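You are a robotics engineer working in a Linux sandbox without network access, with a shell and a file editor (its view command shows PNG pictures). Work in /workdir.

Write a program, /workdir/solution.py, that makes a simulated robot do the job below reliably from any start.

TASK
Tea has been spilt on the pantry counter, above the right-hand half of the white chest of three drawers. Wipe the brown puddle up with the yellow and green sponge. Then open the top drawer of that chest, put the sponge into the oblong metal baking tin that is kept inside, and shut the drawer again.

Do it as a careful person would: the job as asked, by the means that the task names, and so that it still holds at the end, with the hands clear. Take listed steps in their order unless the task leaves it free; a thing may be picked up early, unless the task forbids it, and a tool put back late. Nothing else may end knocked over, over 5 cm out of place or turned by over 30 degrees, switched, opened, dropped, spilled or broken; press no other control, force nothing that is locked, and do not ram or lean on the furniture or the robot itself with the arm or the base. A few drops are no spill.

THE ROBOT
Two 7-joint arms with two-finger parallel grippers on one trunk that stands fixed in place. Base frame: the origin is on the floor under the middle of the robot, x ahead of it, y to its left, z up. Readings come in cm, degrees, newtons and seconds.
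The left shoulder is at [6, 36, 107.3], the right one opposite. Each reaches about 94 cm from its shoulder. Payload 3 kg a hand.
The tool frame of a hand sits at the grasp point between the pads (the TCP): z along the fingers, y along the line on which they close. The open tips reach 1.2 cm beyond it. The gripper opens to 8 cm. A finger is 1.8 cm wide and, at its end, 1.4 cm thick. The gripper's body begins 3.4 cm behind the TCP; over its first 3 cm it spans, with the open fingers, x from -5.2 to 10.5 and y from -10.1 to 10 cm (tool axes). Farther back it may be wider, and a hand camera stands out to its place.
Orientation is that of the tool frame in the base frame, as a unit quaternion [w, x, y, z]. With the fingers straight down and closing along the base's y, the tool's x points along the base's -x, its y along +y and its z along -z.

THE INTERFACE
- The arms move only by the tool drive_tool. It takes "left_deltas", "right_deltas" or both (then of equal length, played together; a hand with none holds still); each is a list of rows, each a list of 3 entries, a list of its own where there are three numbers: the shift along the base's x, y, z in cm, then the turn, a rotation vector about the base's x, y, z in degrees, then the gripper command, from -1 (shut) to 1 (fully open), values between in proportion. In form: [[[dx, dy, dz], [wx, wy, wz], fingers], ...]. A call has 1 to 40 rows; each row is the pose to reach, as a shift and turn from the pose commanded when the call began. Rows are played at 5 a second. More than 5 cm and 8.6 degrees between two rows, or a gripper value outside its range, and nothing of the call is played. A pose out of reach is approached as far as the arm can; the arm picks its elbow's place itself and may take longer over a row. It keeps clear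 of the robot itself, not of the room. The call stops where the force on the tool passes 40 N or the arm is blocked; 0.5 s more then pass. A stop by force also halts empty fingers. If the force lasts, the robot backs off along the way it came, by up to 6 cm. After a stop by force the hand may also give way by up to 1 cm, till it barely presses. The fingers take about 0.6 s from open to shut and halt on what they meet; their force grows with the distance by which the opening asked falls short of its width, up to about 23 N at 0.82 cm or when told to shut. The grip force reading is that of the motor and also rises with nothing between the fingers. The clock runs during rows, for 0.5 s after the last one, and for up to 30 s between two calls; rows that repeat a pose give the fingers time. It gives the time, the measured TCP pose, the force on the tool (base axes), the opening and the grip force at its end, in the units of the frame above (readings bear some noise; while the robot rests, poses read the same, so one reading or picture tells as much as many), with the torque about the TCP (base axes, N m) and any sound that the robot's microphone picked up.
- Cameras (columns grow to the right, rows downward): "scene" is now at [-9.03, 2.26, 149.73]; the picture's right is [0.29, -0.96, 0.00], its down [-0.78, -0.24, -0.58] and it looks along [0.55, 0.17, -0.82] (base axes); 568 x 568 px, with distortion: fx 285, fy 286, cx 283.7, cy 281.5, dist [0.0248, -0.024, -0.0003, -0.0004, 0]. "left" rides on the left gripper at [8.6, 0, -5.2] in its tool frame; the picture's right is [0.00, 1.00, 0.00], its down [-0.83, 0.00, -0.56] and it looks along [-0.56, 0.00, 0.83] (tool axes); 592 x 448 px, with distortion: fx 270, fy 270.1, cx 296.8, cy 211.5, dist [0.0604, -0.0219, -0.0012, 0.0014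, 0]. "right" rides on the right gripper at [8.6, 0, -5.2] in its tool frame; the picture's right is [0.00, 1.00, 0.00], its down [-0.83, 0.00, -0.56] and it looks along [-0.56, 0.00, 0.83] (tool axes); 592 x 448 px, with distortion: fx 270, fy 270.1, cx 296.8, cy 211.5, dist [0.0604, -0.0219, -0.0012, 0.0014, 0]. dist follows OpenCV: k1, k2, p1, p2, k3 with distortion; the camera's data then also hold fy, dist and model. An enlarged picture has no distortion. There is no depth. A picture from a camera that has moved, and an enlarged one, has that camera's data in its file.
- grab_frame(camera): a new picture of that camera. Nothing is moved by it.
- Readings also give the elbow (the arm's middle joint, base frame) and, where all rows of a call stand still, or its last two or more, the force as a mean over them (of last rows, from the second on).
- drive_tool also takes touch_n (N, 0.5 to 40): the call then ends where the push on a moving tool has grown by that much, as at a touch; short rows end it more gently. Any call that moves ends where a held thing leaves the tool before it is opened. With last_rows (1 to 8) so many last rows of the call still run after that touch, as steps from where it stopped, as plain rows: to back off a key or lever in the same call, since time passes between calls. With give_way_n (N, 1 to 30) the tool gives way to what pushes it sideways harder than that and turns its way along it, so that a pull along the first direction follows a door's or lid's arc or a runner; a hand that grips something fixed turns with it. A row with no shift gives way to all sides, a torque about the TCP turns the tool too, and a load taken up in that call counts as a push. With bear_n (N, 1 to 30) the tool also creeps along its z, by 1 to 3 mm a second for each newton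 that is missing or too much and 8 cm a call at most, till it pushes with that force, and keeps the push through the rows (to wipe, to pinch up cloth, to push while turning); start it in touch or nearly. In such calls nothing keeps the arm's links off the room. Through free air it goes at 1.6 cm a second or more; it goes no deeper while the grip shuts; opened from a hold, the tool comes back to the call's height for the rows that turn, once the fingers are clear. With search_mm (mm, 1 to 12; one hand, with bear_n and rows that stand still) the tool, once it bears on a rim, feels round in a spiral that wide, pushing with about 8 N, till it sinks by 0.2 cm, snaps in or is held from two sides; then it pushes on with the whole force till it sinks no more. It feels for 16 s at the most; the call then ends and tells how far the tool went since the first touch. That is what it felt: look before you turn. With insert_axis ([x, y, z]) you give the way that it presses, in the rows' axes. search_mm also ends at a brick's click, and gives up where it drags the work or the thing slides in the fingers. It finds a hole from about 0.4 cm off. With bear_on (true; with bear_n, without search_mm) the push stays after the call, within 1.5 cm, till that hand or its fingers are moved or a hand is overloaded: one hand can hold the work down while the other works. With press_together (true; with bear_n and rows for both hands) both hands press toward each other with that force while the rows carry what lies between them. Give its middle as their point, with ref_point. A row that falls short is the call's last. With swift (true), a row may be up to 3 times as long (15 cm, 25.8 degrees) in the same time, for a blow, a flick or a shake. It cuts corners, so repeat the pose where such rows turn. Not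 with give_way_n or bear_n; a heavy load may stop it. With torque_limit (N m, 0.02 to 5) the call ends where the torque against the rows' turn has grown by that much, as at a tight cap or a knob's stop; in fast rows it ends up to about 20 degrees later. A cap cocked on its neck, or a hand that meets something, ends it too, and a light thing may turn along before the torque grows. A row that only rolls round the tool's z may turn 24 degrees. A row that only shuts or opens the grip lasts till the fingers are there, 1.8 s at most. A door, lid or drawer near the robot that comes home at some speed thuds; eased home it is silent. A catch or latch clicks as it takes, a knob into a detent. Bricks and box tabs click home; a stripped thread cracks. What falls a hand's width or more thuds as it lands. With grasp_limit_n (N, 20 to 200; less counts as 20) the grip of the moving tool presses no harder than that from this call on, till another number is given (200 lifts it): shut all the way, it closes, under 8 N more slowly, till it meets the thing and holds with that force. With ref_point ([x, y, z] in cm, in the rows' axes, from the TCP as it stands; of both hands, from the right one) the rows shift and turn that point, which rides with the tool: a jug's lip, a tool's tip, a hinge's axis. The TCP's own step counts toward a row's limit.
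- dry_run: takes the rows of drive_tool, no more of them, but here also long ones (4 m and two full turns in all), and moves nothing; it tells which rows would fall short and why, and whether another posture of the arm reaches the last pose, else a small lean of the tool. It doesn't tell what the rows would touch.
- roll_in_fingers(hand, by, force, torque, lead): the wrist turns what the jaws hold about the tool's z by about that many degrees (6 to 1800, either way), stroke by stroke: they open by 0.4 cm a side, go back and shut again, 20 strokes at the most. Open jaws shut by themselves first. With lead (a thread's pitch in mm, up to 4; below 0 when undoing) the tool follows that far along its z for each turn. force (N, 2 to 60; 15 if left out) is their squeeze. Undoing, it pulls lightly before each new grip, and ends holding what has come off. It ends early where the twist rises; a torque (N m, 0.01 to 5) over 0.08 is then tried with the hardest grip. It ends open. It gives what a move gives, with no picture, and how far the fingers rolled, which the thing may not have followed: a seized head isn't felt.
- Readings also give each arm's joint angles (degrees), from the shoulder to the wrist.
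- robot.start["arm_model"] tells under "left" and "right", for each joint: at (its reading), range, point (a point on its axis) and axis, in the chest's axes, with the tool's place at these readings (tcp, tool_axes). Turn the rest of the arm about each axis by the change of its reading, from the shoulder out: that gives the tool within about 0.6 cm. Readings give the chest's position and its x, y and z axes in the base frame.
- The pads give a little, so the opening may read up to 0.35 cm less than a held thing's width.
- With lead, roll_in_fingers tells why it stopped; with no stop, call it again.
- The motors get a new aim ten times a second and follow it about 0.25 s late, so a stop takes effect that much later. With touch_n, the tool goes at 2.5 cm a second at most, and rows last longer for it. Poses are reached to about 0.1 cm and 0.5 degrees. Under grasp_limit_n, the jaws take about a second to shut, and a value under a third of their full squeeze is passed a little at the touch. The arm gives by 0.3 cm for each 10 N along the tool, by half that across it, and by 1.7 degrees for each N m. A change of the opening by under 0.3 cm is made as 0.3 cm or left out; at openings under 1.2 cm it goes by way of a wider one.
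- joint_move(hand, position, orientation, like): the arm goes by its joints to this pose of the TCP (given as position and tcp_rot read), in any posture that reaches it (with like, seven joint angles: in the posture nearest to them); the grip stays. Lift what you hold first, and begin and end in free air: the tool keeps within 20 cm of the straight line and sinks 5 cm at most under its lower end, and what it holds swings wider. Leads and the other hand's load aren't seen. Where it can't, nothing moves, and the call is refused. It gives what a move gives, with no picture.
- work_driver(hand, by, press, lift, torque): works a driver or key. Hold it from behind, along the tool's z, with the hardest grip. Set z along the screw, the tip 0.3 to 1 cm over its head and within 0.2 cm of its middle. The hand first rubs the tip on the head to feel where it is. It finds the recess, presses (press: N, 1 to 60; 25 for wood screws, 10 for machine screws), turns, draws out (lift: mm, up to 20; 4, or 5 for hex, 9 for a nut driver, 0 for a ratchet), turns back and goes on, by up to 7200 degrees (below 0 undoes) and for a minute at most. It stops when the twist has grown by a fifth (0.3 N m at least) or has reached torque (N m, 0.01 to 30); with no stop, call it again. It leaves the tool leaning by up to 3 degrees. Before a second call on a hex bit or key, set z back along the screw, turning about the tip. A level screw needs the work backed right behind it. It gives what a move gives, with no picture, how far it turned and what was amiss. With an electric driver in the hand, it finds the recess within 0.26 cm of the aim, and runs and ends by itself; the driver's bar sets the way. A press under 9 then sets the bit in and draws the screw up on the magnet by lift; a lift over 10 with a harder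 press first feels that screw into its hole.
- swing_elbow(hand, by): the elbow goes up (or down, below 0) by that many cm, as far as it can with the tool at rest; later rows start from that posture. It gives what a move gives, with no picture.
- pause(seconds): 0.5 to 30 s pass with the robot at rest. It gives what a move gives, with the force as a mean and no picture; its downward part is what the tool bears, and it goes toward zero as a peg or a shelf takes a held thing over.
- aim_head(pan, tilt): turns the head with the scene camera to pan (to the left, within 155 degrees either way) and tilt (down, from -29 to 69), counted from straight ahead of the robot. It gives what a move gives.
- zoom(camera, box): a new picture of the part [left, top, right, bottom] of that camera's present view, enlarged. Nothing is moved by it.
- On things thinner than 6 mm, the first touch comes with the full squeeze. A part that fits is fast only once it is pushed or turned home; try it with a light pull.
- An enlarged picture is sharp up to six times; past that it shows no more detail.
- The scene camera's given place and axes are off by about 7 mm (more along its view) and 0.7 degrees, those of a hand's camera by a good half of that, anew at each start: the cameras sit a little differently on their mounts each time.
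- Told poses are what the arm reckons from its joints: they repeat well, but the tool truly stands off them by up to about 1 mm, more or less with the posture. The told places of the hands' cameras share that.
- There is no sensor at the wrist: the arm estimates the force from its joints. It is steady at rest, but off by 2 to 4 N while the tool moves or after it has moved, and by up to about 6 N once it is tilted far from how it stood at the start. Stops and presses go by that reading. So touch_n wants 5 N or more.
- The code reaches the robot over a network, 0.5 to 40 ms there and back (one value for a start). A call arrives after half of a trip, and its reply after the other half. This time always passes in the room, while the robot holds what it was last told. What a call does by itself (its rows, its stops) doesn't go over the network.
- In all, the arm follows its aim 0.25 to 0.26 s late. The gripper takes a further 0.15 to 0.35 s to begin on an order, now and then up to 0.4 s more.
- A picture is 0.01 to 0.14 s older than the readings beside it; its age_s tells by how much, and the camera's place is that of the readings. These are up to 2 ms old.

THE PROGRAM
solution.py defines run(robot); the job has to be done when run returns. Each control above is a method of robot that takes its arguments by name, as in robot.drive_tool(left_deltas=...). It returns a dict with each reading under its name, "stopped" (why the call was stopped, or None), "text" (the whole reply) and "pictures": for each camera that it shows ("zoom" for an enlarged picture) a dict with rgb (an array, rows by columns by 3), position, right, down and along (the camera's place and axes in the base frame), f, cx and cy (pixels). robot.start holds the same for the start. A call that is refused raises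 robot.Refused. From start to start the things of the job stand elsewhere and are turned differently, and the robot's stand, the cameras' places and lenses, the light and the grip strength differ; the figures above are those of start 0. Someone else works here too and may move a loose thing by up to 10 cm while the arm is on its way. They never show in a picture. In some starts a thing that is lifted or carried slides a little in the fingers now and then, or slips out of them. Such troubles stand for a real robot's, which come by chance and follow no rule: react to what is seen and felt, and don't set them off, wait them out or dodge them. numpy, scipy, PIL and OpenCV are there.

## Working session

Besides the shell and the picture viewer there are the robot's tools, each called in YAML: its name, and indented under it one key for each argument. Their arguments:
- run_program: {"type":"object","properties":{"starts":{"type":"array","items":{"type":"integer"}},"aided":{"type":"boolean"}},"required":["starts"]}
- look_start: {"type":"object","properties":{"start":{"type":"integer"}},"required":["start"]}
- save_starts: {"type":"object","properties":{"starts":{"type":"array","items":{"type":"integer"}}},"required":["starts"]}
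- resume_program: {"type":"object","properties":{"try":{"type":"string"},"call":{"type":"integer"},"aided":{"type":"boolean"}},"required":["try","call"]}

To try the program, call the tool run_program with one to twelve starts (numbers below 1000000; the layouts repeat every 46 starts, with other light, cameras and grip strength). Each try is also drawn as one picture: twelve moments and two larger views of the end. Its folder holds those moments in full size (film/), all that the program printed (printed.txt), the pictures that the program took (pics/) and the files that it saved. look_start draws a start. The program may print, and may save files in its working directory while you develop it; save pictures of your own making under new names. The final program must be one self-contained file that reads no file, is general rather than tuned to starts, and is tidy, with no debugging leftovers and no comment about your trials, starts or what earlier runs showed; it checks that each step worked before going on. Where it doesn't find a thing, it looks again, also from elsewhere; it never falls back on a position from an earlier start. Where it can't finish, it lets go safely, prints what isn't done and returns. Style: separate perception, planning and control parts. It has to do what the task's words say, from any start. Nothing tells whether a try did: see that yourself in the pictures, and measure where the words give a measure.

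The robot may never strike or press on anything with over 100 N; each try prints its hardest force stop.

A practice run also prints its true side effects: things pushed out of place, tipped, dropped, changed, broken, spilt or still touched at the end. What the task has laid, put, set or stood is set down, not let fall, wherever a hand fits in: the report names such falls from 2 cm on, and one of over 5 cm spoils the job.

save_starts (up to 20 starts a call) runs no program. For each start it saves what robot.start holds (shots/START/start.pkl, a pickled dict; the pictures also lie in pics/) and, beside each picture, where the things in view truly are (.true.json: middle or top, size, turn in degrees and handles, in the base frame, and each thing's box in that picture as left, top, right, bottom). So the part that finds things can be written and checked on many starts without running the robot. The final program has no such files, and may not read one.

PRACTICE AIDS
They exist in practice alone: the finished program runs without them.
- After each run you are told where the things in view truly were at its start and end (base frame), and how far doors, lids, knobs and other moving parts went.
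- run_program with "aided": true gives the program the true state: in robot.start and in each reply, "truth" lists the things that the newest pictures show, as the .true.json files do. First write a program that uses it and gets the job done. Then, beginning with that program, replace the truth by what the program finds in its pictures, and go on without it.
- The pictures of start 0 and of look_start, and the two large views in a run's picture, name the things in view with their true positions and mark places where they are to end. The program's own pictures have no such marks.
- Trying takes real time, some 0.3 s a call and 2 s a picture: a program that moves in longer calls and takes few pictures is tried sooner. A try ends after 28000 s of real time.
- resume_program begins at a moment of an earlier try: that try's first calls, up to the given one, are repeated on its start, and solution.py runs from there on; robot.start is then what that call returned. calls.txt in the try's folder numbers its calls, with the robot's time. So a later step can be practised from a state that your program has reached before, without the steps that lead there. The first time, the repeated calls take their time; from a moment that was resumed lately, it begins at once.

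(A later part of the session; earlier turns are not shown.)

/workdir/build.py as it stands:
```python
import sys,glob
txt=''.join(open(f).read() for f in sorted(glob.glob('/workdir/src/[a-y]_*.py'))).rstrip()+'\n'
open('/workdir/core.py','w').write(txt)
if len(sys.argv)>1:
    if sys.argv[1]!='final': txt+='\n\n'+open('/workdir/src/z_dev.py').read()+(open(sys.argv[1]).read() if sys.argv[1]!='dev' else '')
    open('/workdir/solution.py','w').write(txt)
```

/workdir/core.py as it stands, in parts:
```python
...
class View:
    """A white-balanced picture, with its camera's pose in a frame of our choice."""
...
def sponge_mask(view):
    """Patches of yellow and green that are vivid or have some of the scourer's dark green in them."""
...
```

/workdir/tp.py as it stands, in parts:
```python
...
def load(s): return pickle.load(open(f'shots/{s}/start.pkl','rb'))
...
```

```bash
cd /workdir && cat src/f_motions.py src/g_control.py src/z_dev.py
```

```text
# ------------------------------------------------------------------------------------------------
# Planning: the motions of the job
# ------------------------------------------------------------------------------------------------
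CAMERA_PLACE, CAMERA_TILT = np.array([8.6, 0, -5.2]), 34.0
GRIP_WIDTH, RELEASE_WIDTH, HANDLE_WIDTH = 4.0, 7.0, 2.2
DRAG_DENT, WIPE_OVERLAP = 0.8, 2.0
FREE_PLACE = np.array([8.0, -6.5])
TIN_SHIFT, TIN_CORNER_L = 3.5, -15.0
UP = np.array([0, 0, 1.0])

# How the sponge may be gripped: the hand's lean along it and cant across it, how far from its
# middle, by how much the fingers open wider than it is, and to what part of its width they shut.
Grip = namedtuple('Grip', 'lean cant along spare squeeze')
WIPING_GRIP = Grip((-10, 32), 10, 1.3, 1.8, 0.5)
STOWING_GRIP = Grip((-30, 60), 10, 3.2, 1.8, 0.74)
FETCHING_GRIP = Grip((-30, 50), 20, 3.0, 1.4, 0.7)


def vectors(x, y, z):
    return np.stack(np.broadcast_arrays(x, y, z), -1).astype(float)


def lifted(poses, height):
    return shifted(poses, np.multiply.outer(height, UP))


def backed(poses, distance):
    return poses @ pose([0, 0, -distance])


def tip_reach(axes, width=0.0):
    """How far the fingertips stand out beyond the TCP toward the chest."""
    return np.abs(axes[..., 0, :]) @ [0.9, width / 2 + 1.2, 1.2]


def rest_motion(room, base, hand):
    """Draw the hand back beside the robot, out of the way and out of the head's sight."""
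    def build(x, y, z):
        rest = base @ pose(vectors(x, y if hand == 'left' else -y, z), tool_axes())
        return [rest, rest], [Leg(room)], [(x - 33) / 10, (y - 45) / 10, (z - 118) / 10]
    return Motion(dict(x=(28, 48), y=(25, 55), z=(110, 128)), build)


def look_motion(room, eye, target):
    """Bring a hand's camera near eye, facing target."""
    def build(n, l, z, swing):
        place = eye + vectors(n, l, z)
        sight = target - place
        tilt = np.degrees(np.arctan2(np.hypot(sight[:, 0], sight[:, 1]), -sight[:, 2]))
        axes = tool_axes(np.degrees(np.arctan2(sight[:, 1], sight[:, 0])) + swing, tilt - CAMERA_TILT)
        look = pose(place - axes @ CAMERA_PLACE, axes)
        return [look, look], [Leg(room)], [n / 3, l / 6, z / 3, swing / 20]
    return Motion(dict(n=(-4, 4), l=(-10, 10), z=(-3, 6), swing=(-25, 25)), build)


def after_pick(room, sponge, onward, grip):
    """Hover over the sponge, take it across its width, lift it and go on with the onward motion."""
    def build(end, lean, cant, along, depth, rise, **rest):
        facing = sponge.pose @ pose([0, 0, 0], turn('z', 180.0 * (end > 0)))
        spot = vectors(along, 0, sponge.size[2] / 2 - depth)
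        grasp = facing @ pose(spot, tool_axes(0, lean, cant))
        hold = Hold(np.linalg.inv(pose(spot, tool_axes(0, lean))), sponge.size)
        corners, legs, demerits = onward.build(lifted(grasp, rise), hold, **rest)
        approach = Leg(room, sponge.size[1] + grip.spare)
        hover = lifted(facing @ pose(spot, tool_axes(0, np.minimum(lean, 15), cant)), 7)
        return ([hover, grasp] + corners, [approach, Leg(room, sponge.size[1] * grip.squeeze, hold, True)] + legs,
                demerits + [cant / 4, along / grip.along, 3 * (depth - 0.9), (rise - 3) / 5])
    reach = min(grip.along, sponge.size[0] / 2 - 1.0)
    ranges = dict(end=(-1, 1), lean=grip.lean, cant=(-grip.cant, grip.cant), along=(-reach, reach),
                  depth=(0.5, 1.2), rise=(2, 8))
    return Motion(ranges | onward.ranges, build)


def in_hand(start, hold, onward):
    """The onward motion for a sponge that is already held."""
    return Motion(onward.ranges, lambda **values: onward.build(start, hold, **values))


def over_counter(start, hold, goal, via_n, via_l):
    """Corners that carry the held sponge level from start to above goal, turning on the last leg."""
    middle = place_of(start @ hold.pose)
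    via = shifted(start, vectors(via_n - middle[..., 0], via_l - middle[..., 1], 0))
    return [start, via, lifted(goal, 2.0)]


def set_down_motion(room):
    """Lay the sponge at the front of the counter, end-on, where either hand can take it."""
    def build(start, hold, via_n, via_l, n, l, yaw):
        rest = pose(vectors(n, l, COUNTER_Z + hold.size[2] / 2), turn('z', yaw)) @ np.linalg.inv(hold.pose)
        corners = over_counter(start, hold, rest, via_n, via_l) + [rest, lifted(rest, 7)]
        legs = [Leg(room, GRIP_WIDTH, hold)] * 2 + [Leg(room, GRIP_WIDTH, hold, True), Leg(room)]
        return corners, legs, [n - FREE_PLACE[0], (l - FREE_PLACE[1]) / 2, yaw / 10,
                               (via_n - n) / 8, (via_l - l) / 15]
    return Motion(dict(via_n=(5, 12), via_l=(-20, -3), n=(7, 10), l=(-9, -3), yaw=(-25, 25)), build)


def drag_motion(room, sponge):
    """Slide the sponge to the free front of the counter, pressing on its rear so that it cannot tip."""
    def build(n, l, rear, heading, pitch, roll):
        shift = vectors(n - sponge.pose[0, 3], l - sponge.pose[1, 3], 0)
        way = shift @ axes_of(sponge.pose)
        way /= np.abs(way / (sponge.size / 2 - 1.2)).max(1, keepdims=True) + 1e-6
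        tips = apply(sponge.pose, (sponge.size[2] / 2 - DRAG_DENT) * UP - rear[:, None] * way)
        pressed = backed(pose(tips, tool_axes(heading, pitch, roll)), 1.2)
        dragged = shifted(pressed, shift)
        load = Hold(np.linalg.inv(pressed) @ sponge.pose, sponge.size)
        return ([lifted(pressed, 5), pressed, dragged, lifted(dragged, 5)],
                [Leg(room, 1.0), Leg(room, 1.0, load, True), Leg(room, 1.0)],
                [n - FREE_PLACE[0], l - FREE_PLACE[1], 4 * (rear - 1), pitch / 15, roll / 5])
    return Motion(dict(n=(7, 10), l=(-9, -3), rear=(0.6, 1), heading=(-100, 100), pitch=(-10, 35),
                       roll=(-15, 15)), build)


def wipe_motion(room, tea):
    """Rub the sponge to and fro, sideways, over the points of the tea."""
    def build(start, hold, via_n, via_l, heading, tip, bank, overlap):
        axes = turn('z', heading)
        local = np.einsum('pj,njk->npk', tea, axes[:, :2, :2])
        (near, right), (far, left) = local.min(1).T, local.max(1).T
        inset = hold.size[0] / 2 - overlap
        far = np.maximum(far - inset, (near + far) / 2 - 1)
        near = np.minimum(near + inset, far)
        grip = pose([0, 0, 0], axes @ turn('y', tip) @ turn('x', bank)) @ np.linalg.inv(hold.pose)
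        strokes = [shifted(grip, (axes @ vectors(u, v, COUNTER_Z + hold.size[2] / 2)[..., None])[..., 0])
                   for u in ((near + far) / 2, far, near) for v in (left + 2, right, left + 2)]
        strokes.insert(0, strokes[-1])
        corners = over_counter(start, hold, strokes[0], via_n, via_l) + strokes + [lifted(strokes[-1], 2.5)]
        legs = [Leg(room, GRIP_WIDTH, hold)] * 2 + [Leg(room, GRIP_WIDTH, hold, True)] * (len(strokes) + 1)
        return corners, legs, [tip / 2, bank / 2, (via_n - 8) / 6, (via_l + 8) / 20, 6 * (WIPE_OVERLAP - overlap)]
    return Motion(dict(via_n=(5, 12), via_l=(-20, -3), heading=(-60, 60), tip=(-4, 4), bank=(-5, 5),
                       overlap=(1.1, WIPE_OVERLAP)), build)


def tin_motion(room, tin):
    """Hook shut fingers into the front left corner of a tin that lies lengthwise, and draw it along."""
    tin = aligned(tin, np.eye(4))
    outward = np.array([-1, 1, 0])
    corner = outward * (TIN / 2 - TIN_WALL) + (TIN[2] - 1.5) * UP
    aside = np.clip(TIN_CORNER_L - apply(tin, corner)[1], 1, 0.75 * TIN_SHIFT)
    most = np.sqrt(TIN_SHIFT ** 2 - aside ** 2)

    def build(heading, pitch, roll, back, forward):
        axes = tool_axes(heading, pitch, roll)
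        reach = np.abs(axes_of(tin).T @ axes) @ [0.9, 1.4, 0]
        hooked = backed(pose(apply(tin, corner - outward * reach), axes), 1.2)
        inside = shifted(hooked, -1.3 * axes_of(tin) @ outward)
        high = shifted(inside, vectors(-back, 0, 20))
        drawn = shifted(hooked, vectors(-forward, aside, 0))
        return ([high, lifted(inside, 4), inside, hooked, drawn, lifted(drawn, 4), high],
                [Leg(room, 0)] * 2 + [Leg(room, 0, touching=True)] * 4,
                [heading / 30, pitch / 12, roll / 8, back / 6, 2 * (most - forward)])
    return Motion(dict(heading=(-100, 100), pitch=(-20, 30), roll=(-20, 20), back=(0, 12), forward=(1, most)), build)


def stow_motion(room, tin):
    """Take the sponge down into the open drawer, lay it into the tin and come back the same way.

    Where the hand does not fit in deep enough, it holds one end and sets the other end down.
    """
    def build(start, hold, u, v, quarter, skew, droop, bank, drop, climb, back, aside):
        nose = -droop * np.linalg.inv(hold.pose)[..., 0, 3]
        flat = turn('z', 90 * np.round(quarter) + skew)
        axes = flat @ turn('y', nose) @ turn('x', bank)
        extent = np.abs(axes) @ hold.size / 2
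        middle = vectors(u, v, TIN_FLOOR + extent[:, 2] + drop)
        foot = -np.sign(axes[:, 2]) * hold.size / 2
        settled = middle + np.einsum('nij,nj->ni', axes - flat, foot)
        final = tin @ pose(middle, axes) @ np.linalg.inv(hold.pose)
        closing = final[:, :3, 1]
        clear = shifted(final, 3 * (UP - closing[:, 2:] * closing))
        over = lifted(final, climb)
        low = shifted(over, vectors(-back, aside, 0))
        high = lifted(low, COUNTER_Z + 1.8 - tin[2, 3] - drop - climb)
        fall = extent[:, 2] + drop - hold.size[2] / 2
        inside = TIN / 2 - TIN_WALL
        play, settled_play = inside - extent - np.abs(middle), inside - np.abs(flat) @ hold.size / 2 - np.abs(settled)
        demerits = [*shortfall(play.T[:2], 1.4, 0.35), *shortfall(settled_play.T[:2], 1.2, 0.2),
                    LIMIT * np.maximum(fall - 0.8, 0) / 3.5, drop, back / 6, aside / 6, bank / 8]
        carry, empty = Leg(room, GRIP_WIDTH, hold), Leg(room, RELEASE_WIDTH)
        return ([start, high, low, over, final, clear, over, low, high],
                [carry] * 3 + [carry._replace(touching=True)] + [empty] * 4, demerits)
    return Motion(dict(u=(-8, 8), v=(-2, 2), quarter=(-0.49, 3.49), skew=(-25, 25), droop=(0, 19),
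                       bank=(-35, 35), drop=(0, 2), climb=(5, 10), back=(0, 12), aside=(-2, 9)), build)


def widest_release(room, corners):
    """How far the fingers can open on the way through the corners without nearing anything."""
    poses, _ = interpolate(np.array(corners), 0.5, 5)
    widths = np.linspace(RELEASE_WIDTH, 8, 4)
    gaps = np.array([hand_gaps(poses[None], Leg(room, width))[..., :FINGER_PARTS].min() for width in widths])
    return widths[gaps >= min(gaps[0], 0.3)].max()


def handle_motion(rooms, opening, wanted):
    """Take a handle from the front, with the fingers over and under its bar, and pull."""
    def build(side, wrist, dip, yaw, travel):
        axes = turn('y', dip) @ turn('z', yaw) @ tool_axes(0, 90) @ turn('z', np.where(wrist > 0, 90, -90))
        bar = vectors(-opening, np.where(side > 0, HANDLE_L, -HANDLE_L), HANDLE_Z)
        beyond = (FRONT_FACE - tip_reach(axes, HANDLE_WIDTH)) / axes[:, 0, 2]
        grasp = pose(bar + beyond[:, None] * axes[:, :, 2], axes)
        pulled = shifted(grasp, vectors(-travel, 0, 0))
        legs = [Leg(rooms(opening), HANDLE_WIDTH, touching=True)] * 2 + [Leg(rooms(opening), HANDLE_WIDTH)]
        demerits = [yaw / 15, (dip - 12) / 10, 4 * np.tanh((wanted - opening - travel) / 4)]
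        return [backed(grasp, 6), grasp, pulled, backed(pulled, 4)], legs, demerits
    most = wanted - opening
    return Motion(dict(side=(-1, 1), wrist=(-1, 1), dip=(0, 28), yaw=(-35, 35), travel=(min(most, 9), most)), build)


def hook_motion(rooms, opening, wanted):
    """Reach over the front of the half-open drawer with shut fingers and draw it out."""
    def build(l, heading, pitch):
        hooked = pose(vectors(FRONT_BACK - opening + 2.6, l, FRONT_TOP - 1.2), tool_axes(heading, pitch))
        pulled = shifted(hooked, [opening - wanted - 1.4, 0, 0])
        clear = shifted(pulled, [1.5, 0, 0])
        legs = [Leg(rooms(opening), 0, touching=True), Leg(rooms(0)[:1], 0)] + [Leg(rooms(wanted), 0, touching=True)] * 2
        return [lifted(hooked, 5), hooked, pulled, clear, lifted(clear, 6)], legs, [heading / 20, pitch / 12]
    return Motion(dict(l=(-22, 22), heading=(-30, 30), pitch=(-5, 25)), build)


def shut_motion(rooms, opening):
    """Push the drawer's front home with shut fingers, leaning them to pass under the counter."""
    def build(l, z, heading, first, last):
        def touching(pitch, gap):
            axes = tool_axes(heading, pitch)
            return pose(vectors(FRONT_FACE - gap - tip_reach(axes), l, z), axes)
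        midway = min(opening, 12.0)
        begin, home = touching(first, opening), touching(last, 0)
        ready = shifted(begin, [-2.5, 0, 0])
        corners = [lifted(ready, 4), ready, begin, touching(last, midway), home, shifted(home, [-6, 0, 3])]
        legs = [Leg(rooms(gap), 0, touching=i > 0) for i, gap in enumerate((opening, opening, midway, 0, 0))]
        return corners, legs, [heading / 30, (last - first) / 25, l / 25, (z - 76) / 2]
    return Motion(dict(l=(-30, 30), z=(74, 77), heading=(-45, 45), first=(0, 70), last=(40, 75)), build)
# ------------------------------------------------------------------------------------------------
# Control
# ------------------------------------------------------------------------------------------------
HANDS = ('left', 'right')


class Setback(Exception):
    """A move did not go as planned; the step may be tried again."""


class Rig:
    """The robot's moves, readings and pictures, in the chest's frame."""

    def __init__(self, robot):
        self.robot = robot
        self.state = robot.start
        self.set_base(np.eye(4))
        self.width = {hand: 8.0 for hand in HANDS}
        self.mount = {hand: mount_error(View(robot.start['pictures'][hand], self.reading(hand)))
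                      for hand in HANDS}

    def set_base(self, base):
        self.base = base
        self.arms = {hand: Arm(self.robot.start, hand, base) for hand in HANDS}

    def reading(self, hand):
        """The tool's pose in the robot's base frame."""
        rotation = Rotation.from_quat(np.roll(self.state[f'{hand}_tcp_rot'], -1))
        return pose(self.state[f'{hand}_position'], rotation.as_matrix())

    def tool(self, hand):
        return self.base @ self.reading(hand)

    def joints(self, hand):
        return np.array(self.state[f'{hand}_joint angles'])

    def force(self, hand):
        return axes_of(self.base) @ self.state[f'{hand}_ft_force']

    def finger_gap(self, hand):
        return self.state[f'{hand}_gripper_width']

    def gripping(self, hand):
        return self.state[f'{hand}_gripper_force'] > 1.3 and self.finger_gap(hand) > 0.5

    def hand_view(self, hand):
        picture = self.robot.grab_frame(camera=hand)['pictures'][hand]
        true_place = picture['position'] + axes_of(self.reading(hand)) @ self.mount[hand]
        view = View(dict(picture, position=true_place), np.linalg.inv(self.base))
        parts = hand_boxes(self.finger_gap(hand))
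        view.hide(apply(self.tool(hand), box_corners(middle, half + 0.1))
                  for middle, half in zip(parts.middle[:FINGER_PARTS], parts.half))
        return view

    def head_view(self):
        """The head's picture, in the robot's base frame."""
        view = View(self.robot.grab_frame(camera='scene')['pictures']['scene'])
        directions = grid(*[(-1, 0, 1)] * 3).reshape(-1, 3)
        ball = directions / np.maximum(np.linalg.norm(directions, axis=1, keepdims=True), 1)
        for hand, arm in self.arms.items():
            centres = apply(np.linalg.inv(self.base), arm.spheres(self.joints(hand)))
            view.hide(centre + radius * ball for centre, radius in zip(centres, arm.radii)
                      if apply(np.linalg.inv(view.camera), centre)[2] > radius)
        return view

    def aim_head(self, pan, tilt):
        self.state = self.robot.aim_head(pan=float(pan), tilt=float(tilt))

    def play(self, hand, poses, **options):
        """Send poses as rows of one call; returns why it stopped short, or None."""
        shifts, spins = difference(self.reading(hand), np.linalg.inv(self.base) @ poses)
        fingers = self.width[hand] / 4 - 1
        rows = [[shift.tolist(), spin.tolist(), fingers] for shift, spin in zip(shifts, spins)]
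        self.state = self.robot.drive_tool(**{f'{hand}_deltas': rows}, **options)
        stopped = self.state['stopped']
        distances = np.linalg.norm(place_of(poses) - place_of(self.tool(hand)), axis=1)
        if stopped and 'held thing' in stopped and self.gripping(hand):
            return self.play(hand, poses[distances.argmin():], **options)
        return stopped or ('the arm fell short' if distances[-1] > 1.8 else None)

    def drive(self, hand, corners, step=2.5, **options):
        """Go along straight legs through the corners; returns why it stopped short, or None."""
        poses, ends = interpolate(np.array([self.tool(hand), *corners]), step, 2 * step + 1)
        poses = poses[sorted([*range(1, len(poses)), *ends[1:-1]])]
        for first in range(0, len(poses), 40):
            stopped = self.play(hand, poses[first:first + 40], **options)
            if stopped:
                return stopped
        return None

    def move(self, hand, corners, step=2.5, **options):
        """Like drive, for a move that is to meet nothing."""
        stopped = self.drive(hand, corners, step, **options)
        if stopped:
            raise Setback(f'the {hand} hand was held up: {stopped}')

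    def set_fingers(self, hand, width, **options):
        self.width[hand] = float(width)
        self.play(hand, np.array([self.tool(hand)] * 5), **options)

    def follow(self, hand, postures):
        """Go through the postures by the joints, in stretches short enough to stay on the line."""
        for goal in postures:
            start = self.joints(hand)
            count = int(np.ceil(np.abs(goal - start).max() / 40))
            for joints in np.linspace(start, goal, count + 1)[1:]:
                target = np.linalg.inv(self.base) @ self.arms[hand].forward(joints)
                orientation = np.roll(Rotation.from_matrix(axes_of(target)).as_quat(), 1)
                try:
                    self.state = self.robot.joint_move(hand=hand, position=place_of(target).tolist(),
                                                       orientation=orientation.tolist(), like=joints.tolist())
                except self.robot.Refused as refusal:
                    raise Setback(f'the {hand} arm cannot go that way: {refusal}')
                if self.state['stopped'] or np.abs(self.joints(hand) - joints).max() > 15:
                    raise Setback(f'the {hand} arm left its route')


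import pickle, time, sys, traceback
LOG=[]; TRUTH={}; BASE=[np.eye(4)]
_print=print; _TR=[]
def print(*a,**k):
    _TR.append(' '.join(map(str,a)))
    if str(a[0]).startswith(('Setback','Not','Done')): _print(*a)
def _d(T):
    R=T[:3,:3]; x=-R[:,0]
    return '(%.1f %.1f %.1f|%.2f %.2f %.2f|%.0f)'%(*T[:3,3],*R[:,2],np.degrees(np.arctan2(x[1],x[0])))
def _p(T): return None if T is None else '(%.2f %.2f %.2f yaw %.1f)'%(*T[:3,3],np.degrees(np.arctan2(T[1,0],T[0,0])))
class Proxy:
    def __init__(s,r): s._r=r; s.start=r.start; s.Refused=r.Refused; s.n=0; s.note(r.start)
    def note(s,r):
        for t in r.get('truth',[]):
            o=TRUTH.get(t['name']); TRUTH[t['name']]=t
            if o and t['name'] in('sponge','loaf pan') and np.linalg.norm(np.subtract(o['centre'],t['centre']))>0.5: print('  TRUTH',t['name'],'#%d'%s.n,apply(BASE[0],t['centre']).round(1))
    def __getattr__(s,k):
        f=getattr(s._r,k)
        def g(**a):
            s.n+=1; r=f(**a); s.note(r); return r
        return g
def _wrap(owner,name,after):
    f=getattr(owner,name) if owner else globals()[name]
    def g(*a,**k):
        t=time.time()
        try: r=f(*a,**k)
        except Exception as e:
            if name=='play': after(a,k,repr(e),0)
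            raise
        after(a,k,r,time.time()-t); return r
    setattr(owner,name,g) if owner else globals().__setitem__(name,g)
def _play(a,k,r,t):
    s,h=a[:2]; S=s.state
    print('  #%d %.0fs %s %s w%.1f/%.1f F%s q%s %s %s'%(s.robot.n,S['time_s'],h[0],_d(s.tool(h)),S[h+'_gripper_width'],S[h+'_gripper_force'],(axes_of(s.base)@S[h+'_ft_force']).round(0).astype(int).tolist(),s.joints(h).round().astype(int).tolist(),k or '',(r or '')[:70]))
_wrap(Rig,'play',_play)
def _view(a,k,r,t):
    s=a[0]; LOG.append(dict(picture=r.picture,camera=r.camera,blind=np.packbits(r.blind),base=s.base,truth=dict(TRUTH),n=s.robot.n,hand=a[1] if len(a)>1 and isinstance(a[1],str) else None,tools={h:s.tool(h) for h in HANDS},caller=sys._getframe(2).f_code.co_name))
    print('  view',len(LOG)-1,'#%d'%s.robot.n,LOG[-1]['hand'],LOG[-1]['caller'])
_wrap(Rig,'hand_view',_view); _wrap(Rig,'head_view',_view)
_wrap(Rig,'follow',lambda a,k,r,t:print('  #%d follow'%a[0].robot.n,a[1],[q.round().astype(int).tolist() for q in a[2]]))
_wrap(Planner,'plan_for',lambda a,k,r,t:print('plan',a[1],sys._getframe(3).f_code.co_name,*(['%.1f in %.0fs'%(r.cost,t)]+[_d(c) for c in r.corners[:9]] if r else [None])))
_wrap(Job,'settle_frame',lambda a,k,r,t:(BASE.__setitem__(0,a[1]),print('base',_p(a[1]))))
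_wrap(None,'find_sponge',lambda a,k,r,t:print('  sponge',r and (_p(r.pose),r.size)))
_wrap(None,'find_tin',lambda a,k,r,t:print('  tin',_p(r)))
_wrap(None,'find_tea',lambda a,k,r,t:print('  tea %.1f cm2'%(len(r)*.0225),(r.min(0).round(1),r.max(0).round(1)) if len(r) else ''))
_wrap(None,'sponge_match',lambda a,k,r,t:print('  match',np.round(r,2)))
_wrap(None,'sponge_in_tin',lambda a,k,r,t:print('  in tin',r))
_wrap(None,'drawer_opening',lambda a,k,r,t:print('  opening',r))
_run=run
def run(robot):
    try: globals().get('experiment',_run)(Proxy(robot))
    except Exception: _print(traceback.format_exc()[-600:]); _TR.append(traceback.format_exc())
    finally: pickle.dump(LOG,open('log.pkl','wb')); open('trace.txt','w').write('\n'.join(_TR)+'\n')
```

```bash
cd /workdir && export OMP_NUM_THREADS=1 && python3 build.py && cat > t1.py <<'E'
import pickle, numpy as np, cv2
from core import *
L=pickle.load(open('runs/038_start921/log.pkl','rb'))
ims=[]
for i in 36,37:
    e=L[i]; v=View(e['picture'],np.linalg.inv(e['base']))
    m=sponge_mask(v)
    a=e['picture']['rgb'][...,::-1].copy(); b=a.copy(); b[m]=(255,0,255)
    ims.append(np.hstack([a,b]))
cv2.imwrite('v/a.png',np.vstack(ims))
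E
python3 t1.py
```

```text
(no output)
```

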